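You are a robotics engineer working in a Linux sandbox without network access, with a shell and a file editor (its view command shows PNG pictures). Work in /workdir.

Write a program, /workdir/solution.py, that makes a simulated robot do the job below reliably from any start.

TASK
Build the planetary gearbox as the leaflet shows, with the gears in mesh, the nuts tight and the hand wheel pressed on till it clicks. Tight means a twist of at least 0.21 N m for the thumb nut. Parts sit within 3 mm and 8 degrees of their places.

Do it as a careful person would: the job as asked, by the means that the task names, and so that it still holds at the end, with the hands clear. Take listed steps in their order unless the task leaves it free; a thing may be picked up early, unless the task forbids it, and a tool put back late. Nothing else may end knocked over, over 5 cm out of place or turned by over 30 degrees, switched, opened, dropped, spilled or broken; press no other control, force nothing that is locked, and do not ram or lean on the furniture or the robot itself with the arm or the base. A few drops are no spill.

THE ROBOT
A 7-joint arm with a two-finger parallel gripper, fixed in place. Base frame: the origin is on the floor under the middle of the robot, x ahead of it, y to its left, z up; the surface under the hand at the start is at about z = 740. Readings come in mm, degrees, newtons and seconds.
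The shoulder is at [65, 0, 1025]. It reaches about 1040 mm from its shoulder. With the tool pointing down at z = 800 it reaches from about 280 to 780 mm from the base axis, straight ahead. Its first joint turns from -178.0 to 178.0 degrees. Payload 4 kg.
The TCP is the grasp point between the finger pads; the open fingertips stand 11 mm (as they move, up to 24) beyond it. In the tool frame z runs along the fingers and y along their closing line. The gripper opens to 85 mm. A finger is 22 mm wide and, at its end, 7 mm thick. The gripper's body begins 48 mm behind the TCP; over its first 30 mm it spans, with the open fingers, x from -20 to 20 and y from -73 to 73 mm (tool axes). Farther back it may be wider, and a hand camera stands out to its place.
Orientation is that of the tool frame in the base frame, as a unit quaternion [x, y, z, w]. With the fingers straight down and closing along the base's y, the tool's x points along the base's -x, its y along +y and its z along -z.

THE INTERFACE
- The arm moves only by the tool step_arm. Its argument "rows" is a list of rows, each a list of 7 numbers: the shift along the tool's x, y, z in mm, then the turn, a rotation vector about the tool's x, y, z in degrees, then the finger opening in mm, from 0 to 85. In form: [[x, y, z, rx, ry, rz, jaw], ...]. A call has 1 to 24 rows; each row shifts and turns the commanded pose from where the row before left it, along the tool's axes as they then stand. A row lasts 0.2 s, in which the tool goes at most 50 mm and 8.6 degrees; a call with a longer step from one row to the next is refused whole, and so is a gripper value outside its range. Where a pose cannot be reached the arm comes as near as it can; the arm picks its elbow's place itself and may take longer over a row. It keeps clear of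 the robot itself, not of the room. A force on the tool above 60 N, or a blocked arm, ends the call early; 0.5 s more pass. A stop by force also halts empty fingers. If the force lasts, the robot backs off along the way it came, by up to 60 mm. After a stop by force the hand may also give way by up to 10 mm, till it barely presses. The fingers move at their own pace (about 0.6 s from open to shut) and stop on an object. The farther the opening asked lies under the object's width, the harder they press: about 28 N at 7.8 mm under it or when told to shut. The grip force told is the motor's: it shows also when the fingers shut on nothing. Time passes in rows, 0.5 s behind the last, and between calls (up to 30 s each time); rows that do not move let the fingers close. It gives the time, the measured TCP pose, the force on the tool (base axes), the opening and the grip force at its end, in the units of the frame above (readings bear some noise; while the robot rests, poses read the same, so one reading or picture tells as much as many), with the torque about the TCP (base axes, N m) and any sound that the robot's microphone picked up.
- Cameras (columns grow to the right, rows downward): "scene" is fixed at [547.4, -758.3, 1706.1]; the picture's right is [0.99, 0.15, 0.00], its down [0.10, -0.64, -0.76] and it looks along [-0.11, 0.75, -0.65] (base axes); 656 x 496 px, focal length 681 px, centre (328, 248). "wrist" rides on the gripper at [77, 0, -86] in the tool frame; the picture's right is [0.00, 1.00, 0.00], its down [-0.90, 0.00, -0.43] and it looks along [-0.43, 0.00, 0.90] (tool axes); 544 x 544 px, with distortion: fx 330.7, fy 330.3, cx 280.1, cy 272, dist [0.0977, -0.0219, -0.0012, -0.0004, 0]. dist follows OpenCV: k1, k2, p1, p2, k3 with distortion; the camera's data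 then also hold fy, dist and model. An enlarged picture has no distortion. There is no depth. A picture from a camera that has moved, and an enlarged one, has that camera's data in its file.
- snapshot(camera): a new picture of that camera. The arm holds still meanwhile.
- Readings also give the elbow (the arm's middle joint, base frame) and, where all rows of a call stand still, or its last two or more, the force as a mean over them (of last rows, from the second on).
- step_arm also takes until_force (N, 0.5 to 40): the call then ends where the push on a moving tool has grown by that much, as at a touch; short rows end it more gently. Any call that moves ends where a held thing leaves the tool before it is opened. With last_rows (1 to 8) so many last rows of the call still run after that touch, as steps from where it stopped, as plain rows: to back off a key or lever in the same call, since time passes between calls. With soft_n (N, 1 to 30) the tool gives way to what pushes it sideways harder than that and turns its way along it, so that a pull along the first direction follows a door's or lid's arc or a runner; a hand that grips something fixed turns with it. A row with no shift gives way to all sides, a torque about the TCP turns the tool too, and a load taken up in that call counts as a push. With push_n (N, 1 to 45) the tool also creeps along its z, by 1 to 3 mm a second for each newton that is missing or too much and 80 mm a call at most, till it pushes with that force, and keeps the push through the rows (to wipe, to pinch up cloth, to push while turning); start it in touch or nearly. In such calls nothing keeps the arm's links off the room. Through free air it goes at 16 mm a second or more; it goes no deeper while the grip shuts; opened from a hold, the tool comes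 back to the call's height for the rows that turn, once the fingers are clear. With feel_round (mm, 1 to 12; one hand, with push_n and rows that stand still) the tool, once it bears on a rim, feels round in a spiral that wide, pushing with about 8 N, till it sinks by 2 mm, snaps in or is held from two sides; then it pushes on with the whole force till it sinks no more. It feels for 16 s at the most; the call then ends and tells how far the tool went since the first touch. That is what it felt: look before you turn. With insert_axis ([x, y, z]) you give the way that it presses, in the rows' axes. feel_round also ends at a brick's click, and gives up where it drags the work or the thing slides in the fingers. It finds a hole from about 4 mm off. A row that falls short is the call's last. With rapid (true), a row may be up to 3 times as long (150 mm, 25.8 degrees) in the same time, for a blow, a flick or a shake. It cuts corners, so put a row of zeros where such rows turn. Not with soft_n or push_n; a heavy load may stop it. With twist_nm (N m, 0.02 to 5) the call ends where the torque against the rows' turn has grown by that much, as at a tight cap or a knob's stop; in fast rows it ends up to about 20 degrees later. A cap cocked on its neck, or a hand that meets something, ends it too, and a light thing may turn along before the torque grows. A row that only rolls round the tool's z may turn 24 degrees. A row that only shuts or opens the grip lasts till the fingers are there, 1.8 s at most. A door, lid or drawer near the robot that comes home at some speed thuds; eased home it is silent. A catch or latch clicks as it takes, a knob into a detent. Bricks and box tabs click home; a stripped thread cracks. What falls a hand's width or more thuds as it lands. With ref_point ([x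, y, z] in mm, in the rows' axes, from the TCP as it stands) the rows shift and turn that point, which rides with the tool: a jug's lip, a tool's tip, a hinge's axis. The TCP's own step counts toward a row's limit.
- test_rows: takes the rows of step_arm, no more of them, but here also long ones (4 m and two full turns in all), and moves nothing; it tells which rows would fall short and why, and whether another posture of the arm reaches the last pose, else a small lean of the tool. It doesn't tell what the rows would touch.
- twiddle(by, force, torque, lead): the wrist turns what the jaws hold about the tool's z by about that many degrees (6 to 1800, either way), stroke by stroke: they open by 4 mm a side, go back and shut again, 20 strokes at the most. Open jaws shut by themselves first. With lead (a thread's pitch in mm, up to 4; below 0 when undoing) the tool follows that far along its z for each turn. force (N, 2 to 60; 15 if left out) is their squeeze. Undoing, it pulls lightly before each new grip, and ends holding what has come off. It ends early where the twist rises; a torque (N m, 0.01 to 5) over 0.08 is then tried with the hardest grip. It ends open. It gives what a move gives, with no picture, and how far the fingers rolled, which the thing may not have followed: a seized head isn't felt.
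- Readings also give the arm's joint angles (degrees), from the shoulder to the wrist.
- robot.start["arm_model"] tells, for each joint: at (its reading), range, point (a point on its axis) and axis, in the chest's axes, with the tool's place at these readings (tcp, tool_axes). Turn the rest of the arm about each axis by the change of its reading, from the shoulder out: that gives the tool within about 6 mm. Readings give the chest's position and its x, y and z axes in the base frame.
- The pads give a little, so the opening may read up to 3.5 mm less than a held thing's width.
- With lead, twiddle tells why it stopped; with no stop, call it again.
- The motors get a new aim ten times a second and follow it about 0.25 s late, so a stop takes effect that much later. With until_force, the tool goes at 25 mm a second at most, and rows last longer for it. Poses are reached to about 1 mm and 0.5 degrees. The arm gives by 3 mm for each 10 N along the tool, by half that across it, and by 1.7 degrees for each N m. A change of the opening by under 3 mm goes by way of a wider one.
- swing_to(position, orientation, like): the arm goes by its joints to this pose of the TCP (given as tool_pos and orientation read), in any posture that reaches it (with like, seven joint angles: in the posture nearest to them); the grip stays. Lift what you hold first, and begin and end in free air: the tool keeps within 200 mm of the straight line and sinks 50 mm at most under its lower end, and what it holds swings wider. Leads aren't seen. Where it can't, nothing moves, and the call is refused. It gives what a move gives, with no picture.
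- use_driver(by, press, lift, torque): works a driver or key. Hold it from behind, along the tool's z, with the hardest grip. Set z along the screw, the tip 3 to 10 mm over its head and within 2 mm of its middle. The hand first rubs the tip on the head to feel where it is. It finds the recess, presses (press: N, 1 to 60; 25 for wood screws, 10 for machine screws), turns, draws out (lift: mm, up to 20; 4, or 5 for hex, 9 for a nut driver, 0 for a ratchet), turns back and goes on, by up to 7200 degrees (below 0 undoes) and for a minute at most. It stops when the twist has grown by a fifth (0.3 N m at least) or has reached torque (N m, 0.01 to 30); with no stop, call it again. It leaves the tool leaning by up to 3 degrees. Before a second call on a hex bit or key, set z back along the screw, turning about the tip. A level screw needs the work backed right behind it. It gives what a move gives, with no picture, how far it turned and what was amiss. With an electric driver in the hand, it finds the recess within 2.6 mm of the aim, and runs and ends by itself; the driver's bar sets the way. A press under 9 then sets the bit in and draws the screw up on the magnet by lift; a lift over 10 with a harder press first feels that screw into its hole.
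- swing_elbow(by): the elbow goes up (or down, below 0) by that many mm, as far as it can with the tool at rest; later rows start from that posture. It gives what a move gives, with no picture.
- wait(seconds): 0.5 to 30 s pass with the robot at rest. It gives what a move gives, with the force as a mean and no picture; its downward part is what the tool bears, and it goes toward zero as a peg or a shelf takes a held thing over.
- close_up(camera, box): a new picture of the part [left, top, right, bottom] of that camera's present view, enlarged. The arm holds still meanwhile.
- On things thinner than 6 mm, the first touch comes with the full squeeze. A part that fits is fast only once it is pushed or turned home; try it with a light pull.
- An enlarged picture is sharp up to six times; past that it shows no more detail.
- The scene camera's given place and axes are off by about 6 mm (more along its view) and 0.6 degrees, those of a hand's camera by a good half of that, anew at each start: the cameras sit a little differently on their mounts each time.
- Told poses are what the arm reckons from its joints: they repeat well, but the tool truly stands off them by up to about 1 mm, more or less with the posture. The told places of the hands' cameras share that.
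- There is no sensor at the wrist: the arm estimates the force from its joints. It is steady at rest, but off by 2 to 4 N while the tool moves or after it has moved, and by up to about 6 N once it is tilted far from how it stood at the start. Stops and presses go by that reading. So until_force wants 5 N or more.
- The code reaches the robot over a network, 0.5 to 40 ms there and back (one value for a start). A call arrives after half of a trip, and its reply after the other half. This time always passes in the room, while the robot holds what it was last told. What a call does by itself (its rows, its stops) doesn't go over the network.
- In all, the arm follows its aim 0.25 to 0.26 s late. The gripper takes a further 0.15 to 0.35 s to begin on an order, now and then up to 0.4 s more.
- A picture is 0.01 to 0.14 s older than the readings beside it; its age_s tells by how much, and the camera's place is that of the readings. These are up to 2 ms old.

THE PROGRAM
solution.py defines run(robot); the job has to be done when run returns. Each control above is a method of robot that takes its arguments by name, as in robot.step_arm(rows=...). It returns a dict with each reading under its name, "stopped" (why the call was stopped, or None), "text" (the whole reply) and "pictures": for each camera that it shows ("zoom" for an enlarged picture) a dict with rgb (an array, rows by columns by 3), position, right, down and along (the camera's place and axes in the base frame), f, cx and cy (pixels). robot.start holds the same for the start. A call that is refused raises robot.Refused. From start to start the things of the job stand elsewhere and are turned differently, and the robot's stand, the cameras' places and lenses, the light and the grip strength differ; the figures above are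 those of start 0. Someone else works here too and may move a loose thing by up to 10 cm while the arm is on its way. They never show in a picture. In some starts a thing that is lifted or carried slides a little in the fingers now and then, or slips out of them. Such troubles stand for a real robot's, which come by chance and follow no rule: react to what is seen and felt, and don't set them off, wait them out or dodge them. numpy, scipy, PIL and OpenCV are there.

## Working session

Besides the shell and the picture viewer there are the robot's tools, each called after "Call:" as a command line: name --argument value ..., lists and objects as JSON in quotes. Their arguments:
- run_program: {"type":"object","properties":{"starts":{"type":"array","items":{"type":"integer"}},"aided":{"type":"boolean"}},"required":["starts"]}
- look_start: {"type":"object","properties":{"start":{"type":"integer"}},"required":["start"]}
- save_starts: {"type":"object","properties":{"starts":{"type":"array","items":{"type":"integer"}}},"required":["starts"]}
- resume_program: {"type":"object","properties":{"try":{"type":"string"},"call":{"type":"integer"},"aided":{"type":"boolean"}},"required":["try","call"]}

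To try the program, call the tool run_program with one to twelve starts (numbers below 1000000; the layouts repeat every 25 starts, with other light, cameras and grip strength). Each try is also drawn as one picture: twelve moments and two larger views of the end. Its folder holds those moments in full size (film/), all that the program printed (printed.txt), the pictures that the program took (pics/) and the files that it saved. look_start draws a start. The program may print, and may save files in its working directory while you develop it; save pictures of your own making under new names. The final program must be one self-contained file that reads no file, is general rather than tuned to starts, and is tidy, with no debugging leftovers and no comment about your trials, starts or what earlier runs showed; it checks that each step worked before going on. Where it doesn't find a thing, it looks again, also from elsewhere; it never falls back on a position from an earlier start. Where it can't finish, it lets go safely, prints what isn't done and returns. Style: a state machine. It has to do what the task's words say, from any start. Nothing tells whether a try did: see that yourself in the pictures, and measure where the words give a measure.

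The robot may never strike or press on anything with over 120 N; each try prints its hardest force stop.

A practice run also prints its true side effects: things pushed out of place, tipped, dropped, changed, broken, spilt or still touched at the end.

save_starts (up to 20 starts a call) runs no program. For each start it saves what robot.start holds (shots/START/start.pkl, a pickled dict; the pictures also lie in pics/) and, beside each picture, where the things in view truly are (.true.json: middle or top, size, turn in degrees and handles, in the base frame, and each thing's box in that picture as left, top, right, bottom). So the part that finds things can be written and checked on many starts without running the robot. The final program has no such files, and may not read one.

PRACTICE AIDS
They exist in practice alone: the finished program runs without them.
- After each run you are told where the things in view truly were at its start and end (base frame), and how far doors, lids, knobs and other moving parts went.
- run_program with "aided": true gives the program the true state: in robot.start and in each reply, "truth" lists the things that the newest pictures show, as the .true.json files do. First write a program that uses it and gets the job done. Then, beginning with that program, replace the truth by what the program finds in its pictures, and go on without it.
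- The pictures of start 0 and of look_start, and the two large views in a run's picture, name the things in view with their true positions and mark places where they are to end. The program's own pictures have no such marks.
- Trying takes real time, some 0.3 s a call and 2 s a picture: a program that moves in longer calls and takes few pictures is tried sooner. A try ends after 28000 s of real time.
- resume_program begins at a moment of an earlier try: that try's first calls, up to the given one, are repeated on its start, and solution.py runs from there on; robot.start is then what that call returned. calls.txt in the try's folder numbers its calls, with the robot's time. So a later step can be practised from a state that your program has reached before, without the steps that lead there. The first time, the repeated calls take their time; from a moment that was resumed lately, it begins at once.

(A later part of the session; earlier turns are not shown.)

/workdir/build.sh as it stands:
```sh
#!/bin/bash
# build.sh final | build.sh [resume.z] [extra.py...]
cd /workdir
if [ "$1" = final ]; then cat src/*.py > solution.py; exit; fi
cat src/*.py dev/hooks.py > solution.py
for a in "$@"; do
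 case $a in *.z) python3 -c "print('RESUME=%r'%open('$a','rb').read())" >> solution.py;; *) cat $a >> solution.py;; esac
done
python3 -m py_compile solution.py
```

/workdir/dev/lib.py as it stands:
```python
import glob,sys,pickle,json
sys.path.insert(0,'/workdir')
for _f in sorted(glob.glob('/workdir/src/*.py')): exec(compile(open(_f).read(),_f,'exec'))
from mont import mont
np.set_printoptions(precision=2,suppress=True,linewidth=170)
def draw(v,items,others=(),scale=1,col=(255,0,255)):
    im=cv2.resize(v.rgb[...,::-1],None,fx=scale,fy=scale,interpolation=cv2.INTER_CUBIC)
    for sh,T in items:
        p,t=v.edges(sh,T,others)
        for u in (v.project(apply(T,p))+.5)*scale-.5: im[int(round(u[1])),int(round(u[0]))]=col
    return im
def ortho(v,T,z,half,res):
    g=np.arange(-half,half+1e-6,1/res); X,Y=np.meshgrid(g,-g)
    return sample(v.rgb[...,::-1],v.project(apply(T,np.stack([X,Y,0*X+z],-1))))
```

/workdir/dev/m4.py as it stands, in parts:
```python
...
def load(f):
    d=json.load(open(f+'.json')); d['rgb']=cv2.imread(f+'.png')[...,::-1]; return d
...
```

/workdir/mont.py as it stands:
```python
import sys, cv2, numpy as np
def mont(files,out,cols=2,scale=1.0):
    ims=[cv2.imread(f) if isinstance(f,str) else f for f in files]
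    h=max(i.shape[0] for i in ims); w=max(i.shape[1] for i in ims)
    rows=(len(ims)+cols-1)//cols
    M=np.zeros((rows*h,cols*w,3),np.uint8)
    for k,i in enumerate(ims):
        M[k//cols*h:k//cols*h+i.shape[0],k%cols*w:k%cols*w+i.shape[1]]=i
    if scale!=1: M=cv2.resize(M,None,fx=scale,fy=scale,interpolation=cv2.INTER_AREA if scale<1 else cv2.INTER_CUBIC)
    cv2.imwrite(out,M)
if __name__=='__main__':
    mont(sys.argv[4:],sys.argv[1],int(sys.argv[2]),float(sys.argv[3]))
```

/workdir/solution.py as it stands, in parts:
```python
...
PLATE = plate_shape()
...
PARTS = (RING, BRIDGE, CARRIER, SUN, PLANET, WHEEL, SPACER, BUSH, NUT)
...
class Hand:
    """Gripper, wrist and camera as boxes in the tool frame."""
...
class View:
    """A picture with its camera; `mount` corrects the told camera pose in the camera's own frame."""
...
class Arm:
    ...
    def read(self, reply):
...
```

```bash
cd /workdir
cat > dev/show.py <<'EOF'
exec(open('/workdir/dev/lib.py').read())
def loadv(run,n):
    d=pickle.load(open(f'{run}/v{n:04d}.pkl','rb')); v=View(dict(d['meta'],rgb=cv2.imdecode(d['png'],1)),d['mount'],d['tool']); v.blockers=[(Hand(d['w']),d['tool'])]; v.truth=d['truth']; v.w=d['w']; return v
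def fits(run):
    out=[]
    with open(f'{run}/fits.pkl','rb') as f:
        try:
            while 1: out.append(pickle.load(f))
        except EOFError: return out
SH={p.name:p.shape for p in PARTS}; SH['plate']=PLATE
if sys.argv[0].endswith('show.py'):
    run=glob.glob('/workdir/runs/'+sys.argv[1]+'*')[0]; F=fits(run); ims=[]
    for n in map(int,sys.argv[2:]):
        fs=[f for f in F if f[0]==n]; best={}
        for f in fs: best[(f[2],)+tuple(np.round(f[4][:2,3]/30))]=f
        im=draw(loadv(run,n),[(SH[f[2]],f[4]) for f in best.values()],scale=0.75); cv2.putText(im,str(n),(4,16),0,.6,(0,255,255),2); ims.append(im)
    mont(ims,'/workdir/tmp/a.png',min(4,len(ims)))
EOF
R=runs/009_start0; tail -1 $R/calls.txt; grep -E "mount|seated|  load" $R/dev.log | cut -c1-150; grep -E "^\[(8[3-9]|9[0-9]|32[0-4]|39[0-5])\]" $R/dev.log | cut -c1-220
```

```text
447 635.7 s step_arm
[45]    mount [-0.31  1.85  3.9   0.17  0.14  0.18] plate [346.17 417.23 740.     0.     0.    45.03] [('hand wheel', 564, 103, 0.81), ('planet bush',
[60]    load [28.63  0.06 24.95 -0.1   0.07 -0.  ] target [  0.   0.   0.   0.   0. 120.]
[68]    seated [ -0.25   0.15   0.35   0.     0.   119.75]
[86]    load [ 2.56 -0.32 33.34  0.09  0.22 -0.  ] target [-0.25 -0.01  0.    0.    0.   40.  ]
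[95]    load [ 1.38 -0.34 35.69  0.16 -0.52  0.  ] target [-0.4  -0.09  0.    0.    0.   40.04]
[103]    seated [-0.43 -0.02  1.1   0.    0.   40.04]
[120]    load [ 0.52 -0.28 33.09  0.08  0.03 -0.  ] target [   0.3     0.21    0.     -0.     -0.   -160.04]
[128]    seated [  -0.29   -0.08    1.16   -0.     -0.   -160.04]
[145]    load [ 0.67 -0.24 33.66 -0.17  0.05  0.  ] target [  0.13  -0.3    0.     0.     0.   170.03]
[153]    seated [ -0.21  -0.43   0.93   0.     0.   170.03]
[168]    load [  0.25 -58.44  24.89  -0.09   0.04   0.  ] target [   0.    0.    0.   -0.   -0. -120.]
[177]    seated [   0.17    0.28    1.21   -0.     -0.   -120.14]
[193]    load [ 0.08 -0.29 41.48  0.01  0.07 -0.  ] target [ -0.29   0.29   0.     0.     0.   -29.54]
[201]    seated [  0.22   0.14   0.96   0.     0.   -29.28]
[217]    load [-0.51 -0.4  41.26  0.32 -0.12 -0.  ] target [  0.5   -0.26   0.     0.     0.   120.43]
[225]    seated [  0.5   -0.22   1.08   0.     0.   120.48]
[259]    load [ 0.21 -0.38 41.2   0.29  0.1   0.  ] target [-0.31 -0.5   0.    0.    0.   90.29]
[267]    seated [-1.31 -0.99  1.12  0.    0.   90.22]
[302]    load [-0.03 -0.1  56.63 -0.24  0.09 -0.  ] target [  0.     0.     0.    -0.    -0.   -91.73]
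[310]    seated [  0.44   0.3    0.83  -0.    -0.   -91.85]
[346]    load [ 0.27 -0.27 26.64  0.05 -0.12 -0.  ] target [   0.      0.      0.     -0.     -0.   -159.97]
[354]    seated [  -0.09   -0.2     0.5    -0.     -0.   -159.97]
[369]    load [ 0.03 -0.31 26.99  0.08 -0.13  0.  ] target [  0.     0.     0.     0.     0.   109.99]
[377]    seated [  0.07   0.32   0.5    0.     0.   109.99]
[392]    load [ 0.3  -0.24 27.33  0.27 -0.46  0.  ] target [   0.      0.      0.     -0.     -0.   -160.08]
[399]    load [ 0.29 -0.29 27.3   0.07 -0.71  0.  ] target [   0.      0.      0.     -0.     -0.   -159.93]
[407]    seated [  -0.     -0.84    0.97   -0.     -0.   -159.93]
[422]    load [29.54 -0.23 25.37 -0.04  0.27  0.  ] target [0. 0. 0. 0. 0. 0.]
[430]    seated [ 0.22  0.17  0.83  0.    0.   -0.24]
[445]    load [-0.35 -0.25 27.06 -0.62 -0.04  0.  ] target [  0.     0.     0.     0.     0.   160.01]
[83]   wait ['mean force: [-3.34, 1.79, -0.64]']
[84]    fit look_at_load planet bush q=0.51 [509.25  89.89 751.34] yaw 84.98 tilt 0.24 d [ 0.11  0.04  0.14  0.03 -0.23 -0.  ]
[85]    fit find_seat plate q=0.00 [346.14 417.17 739.86] yaw 45.03 tilt 0.00 d [0. 0. 0. 0. 0. 0.]
[86]    fit refit planet carrier q=0.00 [345.86 417.1  752.21] yaw 152.79 tilt 0.00 d [0. 0. 0. 0. 0. 0.]
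[86] STATE insert (1, 'planet bush') real 69
[86]    load [ 2.56 -0.32 33.34  0.09  0.22 -0.  ] target [-0.25 -0.01  0.    0.    0.   40.  ]
[87]   mv24  t=140.7 [381.9, 411.8, 831.9] F [-1.2, 1.1, -2.0] M [-0.18, -0.4, -0.01] w 13.6 23.0 q [34, 46, -30, 87, 26, 54, -3] 
[88]   mv3  t=141.8 [371.1, 439.3, 833.7] F [-2.0, 1.8, -2.0] M [-0.28, -0.52, -0.32] w 13.6 22.2 q [38, 48, -31, 83, 27, 57, -5] 
[89]   mv17 {'until_force': 9} t=143.7 [371.1, 439.7, 826.4] F [-1.3, 2.3, 0.6] M [-0.44, -0.27, -0.06] w 13.6 22.6 q [38, 48, -30, 83, 27, 56, -5] stopped in row 7: TOUCH
[90]   mv2  t=144.7 [371.3, 438.7, 832.5] F [-0.8, 1.5, -0.7] M [-0.27, -0.33, -0.2] w 13.6 22.7 q [38, 48, -31, 83, 27, 57, -5] 
[90] PRINT planet bush: stuck 32.2 mm above its seat
[90] STATE carry (1, 'planet bush') real 73
[91]   mv4  t=146.1 [371.5, 440.0, 875.7] F [-1.3, 1.2, -1.0] M [-0.15, -0.31, -0.07] w 13.6 22.9 q [37, 44, -32, 80, 25, 63, -3] 
[91] STATE aim (1, 'planet bush') real 74
[92]   wait ['mean force: [-0.87, 1.01, -0.5]']
[93]    fit look_at_load planet bush q=0.85 [371.45 441.32 840.18] yaw 84.96 tilt 0.80 d [-2.36  0.51 -2.35  0.26  0.69  0.  ]
[94]    fit find_seat plate q=0.88 [346.29 417.13 740.29] yaw 45.00 tilt 0.00 d [ 0.07 -0.13  0.43  0.    0.   -0.04]
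[95]    fit refit planet carrier q=0.84 [345.98 416.88 752.64] yaw 164.78 tilt 0.00 d [-0.02  0.18  0.    0.    0.    0.03]
[95] STATE insert (1, 'planet bush') real 77
[95]    load [ 1.38 -0.34 35.69  0.16 -0.52  0.  ] target [-0.4  -0.09  0.    0.    0.   40.04]
[96]   mv4  t=149.5 [371.3, 440.2, 835.9] F [-2.8, 2.3, 0.5] M [-0.27, -0.6, -0.17] w 13.6 22.7 q [38, 47, -31, 83, 26, 57, -5] 
[97]   mv17 {'until_force': 9} t=153.4 [372.0, 441.7, 798.2] F [-1.2, 4.1, 5.6] M [-0.37, -0.56, -0.11] w 13.6 23.0 q [38, 50, -29, 85, 28, 52, -6] 
[98]   mv2  t=155.6 [371.9, 441.6, 798.2] F [-2.1, 2.1, -1.1] M [-0.28, -0.37, -0.14] w 22.8 0.0 q [38, 50, -29, 85, 28, 52, -6] mean force: [-2.45, 2.05, -0.61]
[99]   mv3  t=156.7 [371.5, 441.1, 825.2] F [-2.3, 1.6, 1.2] M [-0.33, -0.53, -0.12] w 22.8 0.1 q [38, 48, -30, 84, 26, 55, -5] 
[99] STATE check (1, 'planet bush') real 81
[320]   mv2  t=460.8 [228.9, 343.8, 778.7] F [-2.0, 2.0, 2.6] M [-0.15, -0.51, -0.13] w 17.7 26.2 q [50, 37, -18, 118, 22, 28, -22] mean force: [-1.9, 1.52, 1.8]
[321]   mv2  t=461.7 [229.2, 343.6, 790.8] F [-2.3, 0.2, -1.7] M [-0.03, -0.54, -0.07] w 17.7 26.4 q [50, 35, -19, 117, 21, 30, -21] 
[321] STATE carry (9, 'spacer') real 247
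[322]   mv11  t=464.6 [326.7, 489.4, 869.2] F [-2.9, 1.6, -1.8] M [-0.24, -0.58, -0.17] w 17.7 26.3 q [56, 43, -9, 77, 8, 61, -52] 
[322] STATE aim (9, 'spacer') real 248
[323]   wait ['mean force: [-3.43, 0.92, -1.81]']
[324]    fit look_at_load spacer q=0.17 [324.97 488.73 842.34] yaw -44.68 tilt 0.74 d [-0.14  0.53  0.08  0.07 -0.29  0.  ]
[324] PRINT spacer: not recognised in the fingers
[324] STATE set_down (9, 'spacer') real 250
[390]   wait ['mean force: [7.04, -3.86, 1.62]']
[391]    fit look_at_load spacer q=0.89 [425.4  388.18 817.86] yaw 64.62 tilt 0.25 d [0.09 0.03 0.08 0.38 0.38 0.  ]
[392]    fit find_seat plate q=0.95 [346.73 417.29 740.51] yaw 45.08 tilt 0.00 d [ 0.36 -0.25  0.27  0.    0.    0.08]
[392] STATE insert (11, 'spacer') real 294
[392]    load [ 0.3  -0.24 27.33  0.27 -0.46  0.  ] target [   0.      0.      0.     -0.     -0.   -160.08]
[393]   mv10  t=561.7 [287.7, 367.8, 858.5] F [-1.9, 0.4, -2.5] M [-0.1, -0.4, -0.17] w 17.7 22.1 q [45, 32, -18, 104, 13, 46, -19] 
[394]   mv23 {'until_force': 9} t=563.8 [288.3, 366.7, 848.4] F [-2.3, 1.5, -1.4] M [-0.32, -0.31, -0.09] w 17.7 22.5 q [46, 32, -18, 105, 14, 44, -20] stopped in row 8: TOUCH
[395]   mv3  t=565.0 [288.5, 366.8, 858.3] F [-2.1, 0.6, -1.4] M [-0.16, -0.56, -0.25] w 17.7 22.2 q [45, 31, -18, 105, 13, 46, -20] 
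[395] PRINT spacer: stuck 43.6 mm above its seat
[395] STATE carry (11, 'spacer') real 297
```

```bash
cd /workdir && wc -l src/*.py && cat build.sh && cat dev/hooks.py
```

```text
   82 src/10_geom.py
  123 src/20_shape.py
  180 src/25_parts.py
  112 src/30_view.py
   63 src/40_fit.py
  176 src/50_find.py
  144 src/60_arm.py
  185 src/70_bench.py
  289 src/80_job.py
 1354 total
#!/bin/bash
# build.sh final | build.sh [resume.z] [extra.py...]
cd /workdir
if [ "$1" = final ]; then cat src/*.py > solution.py; exit; fi
cat src/*.py dev/hooks.py > solution.py
for a in "$@"; do
 case $a in *.z) python3 -c "print('RESUME=%r'%open('$a','rb').read())" >> solution.py;; *) cat $a >> solution.py;; esac
done
python3 -m py_compile solution.py

# ================= DEV HOOKS (not in the final program)
import pickle, time, sys, builtins
np.set_printoptions(precision=2,suppress=True,linewidth=200)
_LOG=open('dev.log','w'); _N=[0]; _J=[None]; _V=[0]; _T0=time.time()
def L(*a): builtins.print(f'[{_N[0]}]',*a,file=_LOG,flush=True)
def print(*a): builtins.print(f'[{_N[0]}]',*a); L('PRINT',*a)
class _R:
    def __init__(s,r): s.r=r; s.start=r.start; s.Refused=r.Refused
    def __getattr__(s,n):
        f=getattr(s.r,n)
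        def g(**k):
            _N[0]+=1
            try: r=f(**k)
            except s.Refused as e: L('REFUSED',n,e); raise
            if n in('snapshot','close_up'):
                s.truth=r.get('truth')
            elif n not in('wait','test_rows'):
                o={a:b for a,b in k.items() if a not in('rows','position','orientation','like')}
                known=('clock','tool_pos','orientation','wrist_force','torque','width','finger_force','joint angles','elbow','chest','joints allow')
                extra=[l for l in r['text'].split('\n') if not l.startswith(known)]
                ex=' | '.join(extra).replace("the force on the tool changed by as much as was asked; the commanded pose now lies on the row's line, as far along as the tool got",'TOUCH')
                L(' ',n if n!='step_arm' else f"mv{len(k['rows'])}",o or '',f"t={r['clock']}",r['tool_pos'],'F',r['wrist_force'],'M',r['torque'],'w',r['width'],r['finger_force'],'q',[round(x) for x in r['joint angles']],ex)
            elif n=='wait':
                extra=[l for l in r['text'].split('\n') if not l.startswith(('clock','tool_pos','orientation','wrist_force','torque','width','finger_force','joint angles','elbow','chest','joints allow'))]
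                if extra: L('  wait',extra)
            return r
        return g
_view=Eye.view
def _v(self,pic):
    v=_view(self,pic); v.n=_N[0]
    meta={k:x for k,x in pic.items() if k!='rgb'}
    pickle.dump(dict(meta=meta,png=cv2.imencode('.png',v.rgb)[1],mount=self.mount,tool=v.tool,w=self.arm.width,truth=getattr(self.robot,'truth',None)),open(f'v{v.n:04d}.pkl','wb'))
    return v
Eye.view=_v
_refine=refine
def refine(views,shape,T,sigma=LEVEL,**o):
    U,q=_refine(views,shape,T,sigma,**o); v=views[0]; fn=sys._getframe(1).f_code.co_name
    if not v.dist.any() and hasattr(v,'n'):
        name=next((p.name for p in PARTS if p.shape is shape),'plate')
        L('   fit',fn,name,f'q={q:.2f}',U[:3,3],f'yaw {yaw_of(U):.2f} tilt {tilt_of(U):.2f}','d',untwist(inv(T)@U))
        with open('fits.pkl','ab') as f: pickle.dump((v.n,fn,name,T,U,q),f)
    return U,q
def _dump(job):
    ids={id(p):('P',i) for i,p in enumerate(PARTS)}; ids[id(job.robot)]=('R',0)
    ids.update({id(c):('C',c.__name__) for c in globals().values() if isinstance(c,type) and c.__module__==Job.__module__})
    def flat(o,memo):
        if id(o) in ids: return ('@',)+ids[id(o)]
        if isinstance(o,(list,tuple)): return type(o)(flat(x,memo) for x in o)
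        if isinstance(o,Shape): return ('@','B',0)
        if id(type(o)) in ids:
            if id(o) not in memo:
                memo[id(o)]=d={'@cls':type(o).__name__}; d.update({k:flat(x,memo) for k,x in vars(o).items()})
                if isinstance(o,View): d.update(rgb=None,_slopes=None,_fields={})
                if isinstance(o,Arm): d.update(reply=None)
            return memo[id(o)]
        return o
    return flat(job,{})
def _load(d,robot):
    memo={}
    def up(o):
        if isinstance(o,tuple) and len(o)==3 and isinstance(o[0],str) and o[0]=='@':
            return PARTS[o[2]] if o[1]=='P' else robot if o[1]=='R' else None
        if isinstance(o,(list,tuple)): return type(o)(up(x) for x in o)
        if isinstance(o,dict) and '@cls' in o:
            if id(o) not in memo:
                memo[id(o)]=x=object.__new__(globals()[o['@cls']]); vars(x).update({k:up(y) for k,y in o.items() if k!='@cls'})
            return memo[id(o)]
        return o
    job=up(d)
    if job.bench and job.bench.boards:
        sh,B,_=leaflet_board(*job.bench.plan.leaflet(job.bench.plate)); job.bench.boards=[(sh,B)]
    return job
STOP=lambda job,state: False
RESUME=None
def run(robot):
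    import zlib
    robot=_R(robot)
    if RESUME:
        n,name,d=pickle.loads(zlib.decompress(RESUME)); job=_load(d,robot); job.arm.read(robot.r.wait(seconds=0.5)); _N[0]=n+1; state=getattr(job,name)
        for k,x in vars(Job.__new__(Job)).items(): vars(job).setdefault(k,x)
    else:
        job=Job(robot); state=job.survey
    _J[0]=job
    while state is not None:
        st=job.step
        L('STATE',state.__name__,(job.steps.index(st),st.part.name) if st else '',f'real {time.time()-_T0:.0f}')
        if state.__name__ in('choose','grasp','carry','insert','screw','press','lost','set_down'):
            open(f's{_N[0]:04d}_{state.__name__}.z','wb').write(zlib.compress(pickle.dumps((_N[0],state.__name__,_dump(job)))))
        if state.__name__=='insert': L('   load',untwist(job.load.T@pose(yaw=-yaw_of(DOWN@job.load.T))@DOWN),'target',untwist(inv(job.bench.plate@st.seat)@job.target))
        if STOP(job,state): break
        prev=state; state=job.advance(state) if hasattr(job,'advance') else state()
        if prev.__name__=='survey' and job.bench: L('   mount',untwist(job.eye.mount),'plate',untwist(job.bench.plate),[(t.part.name,*np.round(t.T[:2,3]).astype(int).tolist(),round(t.quality,2)) for t in job.bench.loose])
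        if prev.__name__=='check' and st.fitted: L('   seated',untwist(inv(job.bench.plate@st.seat)@st.fitted.T))
```

```bash
cd /workdir && cat src/00* src/10_geom.py src/20_shape.py src/25_parts.py
```

```text
import itertools
import math

import cv2
import numpy as np
from scipy.spatial.transform import Rotation

# ---------------------------------------------------------------- poses


def pose(x=0.0, y=0.0, z=0.0, yaw=0.0):
    """Rigid transform: a turn about z, then a shift."""
    c, s = math.cos(math.radians(yaw)), math.sin(math.radians(yaw))
    return np.array([[c, -s, 0, x], [s, c, 0, y], [0, 0, 1, z], [0, 0, 0, 1.0]])


def twist(six):
    """Rigid transform from a shift and a rotation vector in degrees."""
    T = np.eye(4)
    T[:3, :3] = Rotation.from_rotvec(np.radians(six[3:6])).as_matrix()
    T[:3, 3] = six[:3]
    return T


def untwist(T):
    return np.r_[T[:3, 3], Rotation.from_matrix(T[:3, :3]).as_rotvec(degrees=True)]


def inv(T):
    U = np.eye(4)
    U[:3, :3] = T[:3, :3].T
    U[:3, 3] = -T[:3, :3].T @ T[:3, 3]
    return U


def apply(T, points):
    return np.asarray(points, float) @ T[:3, :3].T + T[:3, 3]


def placed(T, position):
    U = T.copy()
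    U[:3, 3] = position
    return U


def raised(T, dz):
    return pose(z=dz) @ T


def blend(A, B, share):
    """The pose that lies this share of the straight way from A to B."""
    return A @ twist(share * untwist(inv(A) @ B))


def yaw_of(T):
    return math.degrees(math.atan2(T[1, 0], T[0, 0]))


def tilt_of(T):
    return math.degrees(math.acos(np.clip(T[2, 2], -1, 1)))


def wrap(angle, period=360.0):
    return (angle + period / 2) % period - period / 2


def polar(radius, angle):
    a = np.radians(angle)
    return np.stack([radius * np.cos(a), radius * np.sin(a)], -1)


def apart(A, B):
    """Level distance between two poses."""
    return float(np.linalg.norm(A[:2, 3] - B[:2, 3]))


def unit(v):
    return v / np.maximum(np.linalg.norm(v, axis=-1, keepdims=True), 1e-9)


DOWN = np.diag([1.0, -1.0, -1.0, 1.0])

# ---------------------------------------------------------------- shapes


class Shape:
    """A part as a stack of discs and slabs on z = 0, with the edges that a camera sees on it."""

    def __init__(self, radius, period=0, spacing=0.8):
        self.radius, self.period, self.spacing = radius, period, spacing
        self.scale = min(10.0, 600.0 / radius)
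        self.half = int(radius * self.scale) + 8
        self.heights = np.zeros((2 * self.half + 1,) * 2, np.float32)
        self.points, self.tangents, self.barrels, self.prisms = [], [], [], []

    def paint(self, outline, height, cut=False):
        mask = np.zeros(self.heights.shape, np.uint8)
        cv2.fillPoly(mask, [np.round((outline * self.scale + self.half) * 16).astype(np.int32)], 1, shift=4)
        choose = np.minimum if cut else np.maximum
        self.heights[mask > 0] = choose(self.heights[mask > 0], height)

    def edge(self, line, z=None, closed=True):
        line = np.asarray(line, float)
        line = line if z is None else np.c_[line, np.full(len(line), z)]
        points, tangents = resampled(np.r_[line, line[:1]] if closed else line, self.spacing)
        self.points.append(points)
        self.tangents.append(tangents)

    def slab(self, outline, z0, z1, foot=True, top=True):
        outline = np.asarray(outline, float)
        self.paint(outline, z1)
        self.prisms.append((outline, z0, z1))
        for z, wanted in ((z0, foot), (z1, top)):
            if wanted:
                self.edge(outline, z)

    def disc(self, radius, z0, z1, at=(0, 0), bevel=(0, 0), foot=True):
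        inset, drop = bevel
        self.slab(circle(radius, at), z0, z1 - drop, foot)
        self.barrels.append((np.asarray(at, float), radius, z0, z1 - drop))
        if inset:
            self.paint(circle(radius - inset / 2, at), z1 - drop / 2)
            self.slab(circle(radius - inset, at), z1 - drop, z1, foot=False)

    def bore(self, radius, z1, at=(0, 0), bevel=0.0):
        self.paint(circle(radius, at), 0, cut=True)
        self.edge(circle(radius, at), z1 - bevel)
        if bevel:
            self.paint(circle(radius + bevel, at), z1 - bevel, cut=True)
            self.edge(circle(radius + bevel, at), z1)

    def finish(self):
        self.points, self.tangents = np.concatenate(self.points), np.concatenate(self.tangents)
        self.height = float(self.heights.max())
        self.skin = np.concatenate([np.c_[rim, np.full(len(rim), z)] for outline, z0, z1 in self.prisms
                                    for rim in [resampled(np.r_[outline, outline[:1]], 3.0)[0]]
                                    for z in np.linspace(z0, z1, math.ceil((z1 - z0) / 6) + 1)])
        self.core = cv2.erode(self.heights, cv2.getStructuringElement(cv2.MORPH_ELLIPSE, (5, 5)))
        return self

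    def height_at(self, xy):
        cell = np.clip(np.round(xy * self.scale).astype(int) + self.half, 0, 2 * self.half)
        return self.core[cell[..., 1], cell[..., 0]]

    def hides(self, points, eye):
        """Which points this shape hides from the eye, all in the shape's frame."""
        ray = unit(eye - points)
        ray = np.where(np.abs(ray) < 1e-6, 1e-6, ray)
        low = ([-self.radius, -self.radius, 0] - points) / ray
        high = ([self.radius, self.radius, self.height] - points) / ray
        enter = np.maximum(np.minimum(low, high).max(1), 0.3)
        leave = np.maximum(low, high).min(1)
        hidden = np.zeros(len(points), bool)
        cross = np.flatnonzero(leave > enter)
        if len(cross):
            share = np.linspace(0, 1, 90) ** 1.4
            reach = enter[cross, None] + (leave - enter)[cross, None] * share
            probe = points[cross, None] + reach[..., None] * ray[cross, None]
            inside = (probe[..., 2] > 0.1) & (probe[..., 2] < self.height_at(probe[..., :2]) - 0.1)
            hidden[cross] = inside.any(1)
        return hidden

    def edges(self, eye):
        """Points and directions of the edges in sight of the eye."""
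        points, tangents = [self.points], [self.tangents]
        for at, radius, z0, z1 in self.barrels:
            away = eye[:2] - at
            if np.hypot(*away) > 2 * radius and z1 - z0 > self.spacing:
                z = np.arange(z0 + self.spacing / 2, z1, self.spacing)
                graze = math.degrees(math.acos(radius / np.hypot(*away)))
                for side in (-graze, graze):
                    xy = at + polar(radius, math.degrees(math.atan2(away[1], away[0])) + side)
                    points.append(np.c_[np.tile(xy, (len(z), 1)), z])
                    tangents.append(np.tile([0, 0, 1.0], (len(z), 1)))
        points, tangents = np.concatenate(points), np.concatenate(tangents)
        keep = ~self.hides(points, eye) & (np.abs((unit(eye - points) * tangents).sum(1)) < 0.97)
        return points[keep], tangents[keep]


def resampled(line, spacing):
    """Evenly spaced points on a broken line, and its direction at each."""
    steps = np.diff(line, axis=0)
    run = np.r_[0, np.cumsum(np.linalg.norm(steps, axis=1))]
    count = max(1, round(run[-1] / spacing))
    at = (np.arange(count) + 0.5) * run[-1] / count
    return np.stack([np.interp(at, run, column) for column in line.T], 1), unit(steps[np.searchsorted(run, at) - 1])


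def circle(radius, at=(0, 0)):
    return polar(radius, np.arange(0, 360, 5.0)) + at


def around(piece, count):
    """A piece of outline, repeated round the z axis."""
    piece = np.asarray(piece, float)
    size = piece.shape[1]
    return np.concatenate([piece @ pose(yaw=360 / count * k)[:size, :size].T for k in range(count)])


def star(hub, half_width, length):
    """Outline of a round hub with three round-ended arms, the first along x."""
    root = math.degrees(math.asin(half_width / hub))
    tip = polar(half_width, np.linspace(-90, 90, 25)) + (length, 0)
    return around(np.r_[tip, polar(hub, np.linspace(root, 120 - root, 40))], 3)


# ---------------------------------------------------------------- the gearbox (mm; heights above the table)

TABLE = 740.0
PLATE_TOP, CARRIER_SEAT, GEAR_SEAT, STUD_TOP = 10.0, 12.0, 21.0, 81.0
STUD_CIRCLE, PIN_CIRCLE = 74.0, 36.0
STUDS, PINS = (60, 300, 180), (0, 120, 240)
THREAD_PITCH = 1.25


def plate_shape():
    shape = Shape(104, 360, spacing=1.5)
    shape.slab(around([[99.8, 99.8]], 4), 0, PLATE_TOP - 0.2, foot=False)
    for at in around([[87, 87]], 4):
        shape.disc(5.8, PLATE_TOP, PLATE_TOP + 0.9, at, foot=False)
    for at in polar(STUD_CIRCLE, STUDS):
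        shape.disc(9, PLATE_TOP, GEAR_SEAT, at)
        shape.disc(3.95, GEAR_SEAT, STUD_TOP, at, bevel=(1, 1.5), foot=False)
    shape.disc(12.2, PLATE_TOP, CARRIER_SEAT - 0.6)
    shape.disc(3.95, CARRIER_SEAT, 34, bevel=(1.2, 1.5), foot=False)
    return shape.finish()


def carrier_shape():
    shape = Shape(47, 120)
    shape.slab(star(18, 11, PIN_CIRCLE), 0, 9)
    for at in polar(PIN_CIRCLE, PINS):
        shape.disc(4, 9, 38, at, bevel=(1.5, 1.5), foot=False)
    shape.bore(4.25, 9)
    return shape.finish()


def bridge_shape():
    shape = Shape(85, 120, spacing=1.0)
    shape.slab(star(18, 11, STUD_CIRCLE), 0, 9)
    for at in polar(STUD_CIRCLE, PINS):
        shape.bore(4.35, 9, at)
    shape.bore(7.5, 9)
    return shape.finish()


def ring_shape():
    """Its lugs lie at 0, 120 and 240 degrees, each in line with a gap between two teeth."""
    shape = Shape(85, 120, spacing=1.0)
    shape.slab(star(66, 11, STUD_CIRCLE), 0, 16)
    for at in polar(STUD_CIRCLE, PINS):
        shape.bore(4.3, 16, at)
    shape.paint(circle(53), 0, cut=True)
    for root in around(polar(57.2, [-1.5, 1.5]), 36).reshape(36, 2, 2):
        shape.edge(root, 16, closed=False)
    return shape.finish()


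def pinion():
    """Twelve teeth, one along x; their ends are pointed, so the full profile spans 3 to 13 mm."""
    shape = Shape(20.5, 30, spacing=0.6)
    flank = np.array([[14.4, 2.1], [16.5, 2.45], [18.5, 1.85], [20.45, 0.75]])
    teeth = around(np.r_[flank * (1, -1), flank[::-1]], 12)
    shape.slab(teeth, 3.1, 13.1, foot=False, top=False)
    shape.slab(circle(14.6), 0, 16.2, foot=False, top=False)
    for tooth, z in itertools.product(teeth.reshape(12, -1, 2), (3.1, 13.1)):
        shape.edge(tooth, z, closed=False)
    for root in around(polar(14.6, [9, 21]), 12).reshape(12, 2, 2):
        shape.edge(root, 16.2, closed=False)
    return shape


def planet_shape():
    shape = pinion()
    shape.disc(11.5, 16.2, 29.8)
    shape.bore(7.33, 30, bevel=1.0)
    return shape.finish()


def sun_shape():
    shape = pinion()
    shape.disc(7, 16.2, 55.5, bevel=(1, 1), foot=False)
    shape.disc(5, 55.5, 67, bevel=(1.2, 1.2), foot=False)
    return shape.finish()


def tube_shape(radius, height, bore):
    shape = Shape(radius, spacing=0.4)
    shape.disc(radius, 0.4, height - 0.4)
    shape.bore(bore, height, bevel=0.9)
    return shape.finish()


def nut_shape():
    shape = Shape(14, spacing=0.5)
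    shape.disc(13.65, 3.5, 13.8)
    shape.bore(4.3, 13.8, bevel=0.85)
    return shape.finish()


def wheel_shape():
    shape = Shape(19.5, spacing=0.6)
    shape.disc(19.25, 0, 19.3, bevel=(3.05, 3.1))
    return shape.finish()


class Part:
    """A kind of part: its look, and where the fingers take it.

    A pinch is a frame between the fingertips, at the lowest height they may have; they close along its y."""

    def __init__(self, name, shape, paint, area, width, pinches):
        self.name, self.shape, self.paint, self.area = name, shape, paint, area
        self.width, self.pinches = width, pinches


def all_round(z):
    return [pose(z=z, yaw=yaw) for yaw in range(0, 360, 15)]


def across_arms(radius):
    """On each of three arms, with the hub on the camera's side."""
    return [pose(yaw=yaw) @ pose(radius, 0, 1.5, 180) for yaw in PINS]


def on_ring_wall():
    """Over a tooth, where the inner finger passes between stud and planet pin."""
    return [pose(yaw=lug + tooth) @ pose(58.2, 0, 1.5, side)
            for lug in PINS for tooth in (-25, 25) for side in (-90, 90)]


PLATE = plate_shape()
CARRIER = Part("planet carrier", carrier_shape(), "red", (1200, 4500), 22, across_arms(28))
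BUSH = Part("planet bush", tube_shape(7, 30, 4.3), "gold", (50, 700), 14, all_round(9))
RING = Part("ring gear", ring_shape(), "grey", (3500, 9500), 15.5, on_ring_wall())
PLANET = Part("planet gear", planet_shape(), "blue", (450, 2000), 23, all_round(17.7))
SUN = Part("sun gear", sun_shape(), "gold", (450, 1900), 14, all_round(33))
SPACER = Part("spacer", tube_shape(9, 20, 4.45), "green", (110, 750), 18, all_round(3))
BRIDGE = Part("bearing bridge", bridge_shape(), "black", (3000, 8500), 22, across_arms(29))
NUT = Part("thumb nut", nut_shape(), "grey", (220, 1000), 27.5, all_round(3))
WHEEL = Part("hand wheel", wheel_shape(), "orange", (500, 2100), 38.5, all_round(3))
PARTS = (RING, BRIDGE, CARRIER, SUN, PLANET, WHEEL, SPACER, BUSH, NUT)


# ---------------------------------------------------------------- the hand


def fingertip(opening):
    """How far the fingertips stand beyond the TCP; the fingers swing on links."""
    return math.sqrt(57.5 ** 2 - (opening / 2 - 5.7) ** 2) - 33.0


class Hand:
    """Gripper, wrist and camera as boxes in the tool frame."""

    def __init__(self, opening):
        y, tip = opening / 2, fingertip(opening)
        finger = [(-11, 11, y, y + 7, tip - 38, tip), (-8, 8, y + 7, y + 13, tip - 40, tip - 7),
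                  (-19.5, 19.5, y + 0.5, y + 16, tip - 72, tip - 37), (-14, 14, y, y + 31, tip - 58, tip - 44),
                  (-14, 14, y, y / 2 + 48, tip - 72, tip - 58)]
        body = [(-20, 20, -73, 73, -85, -48), (-46, 46, -46, 46, -330, -78), (-66, -38, -25, 25, -135, -78)]
        camera = [(40, 100, -25, 25, -125, -68), (40, 85, -46, 46, -190, -125)]
        mirrored = [(x0, x1, -y1, -y0, z0, z1) for x0, x1, y0, y1, z0, z1 in finger]
        boxes = np.array(finger + mirrored + body + camera, float)
        self.low, self.high = boxes[:, ::2], boxes[:, 1::2]
        self.in_view = 2 * len(finger) + 1

    def hides(self, points, eye):
        ray = (points - eye)[:, None]
        ray = np.where(np.abs(ray) < 1e-6, 1e-6, ray)
        low, high = (self.low[:self.in_view] - 0.4 - eye) / ray, (self.high[:self.in_view] + 0.4 - eye) / ray
        enter, leave = np.minimum(low, high).max(2), np.maximum(low, high).min(2)
        return ((enter < leave) & (enter < 1) & (leave > 0)).any(1)

    def clearance(self, tool, points):
        """Least distance from the hand at this pose to any of the points."""
        local = apply(inv(tool), points)
        local = local[(np.abs(local[:, :2]) < 140).all(1) & (local[:, 2] < 60), None]
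        outside = np.maximum(np.maximum(self.low - local, local - self.high), 0)
        return float(np.sqrt((outside ** 2).sum(2).min(initial=40.0 ** 2)))

    def lowest(self, tool):
        down = tool[2, :3]
        return float(tool[2, 3] + np.minimum(self.low * down, self.high * down).sum(1).min())
cat: 'src/00*': No such file or directory
```

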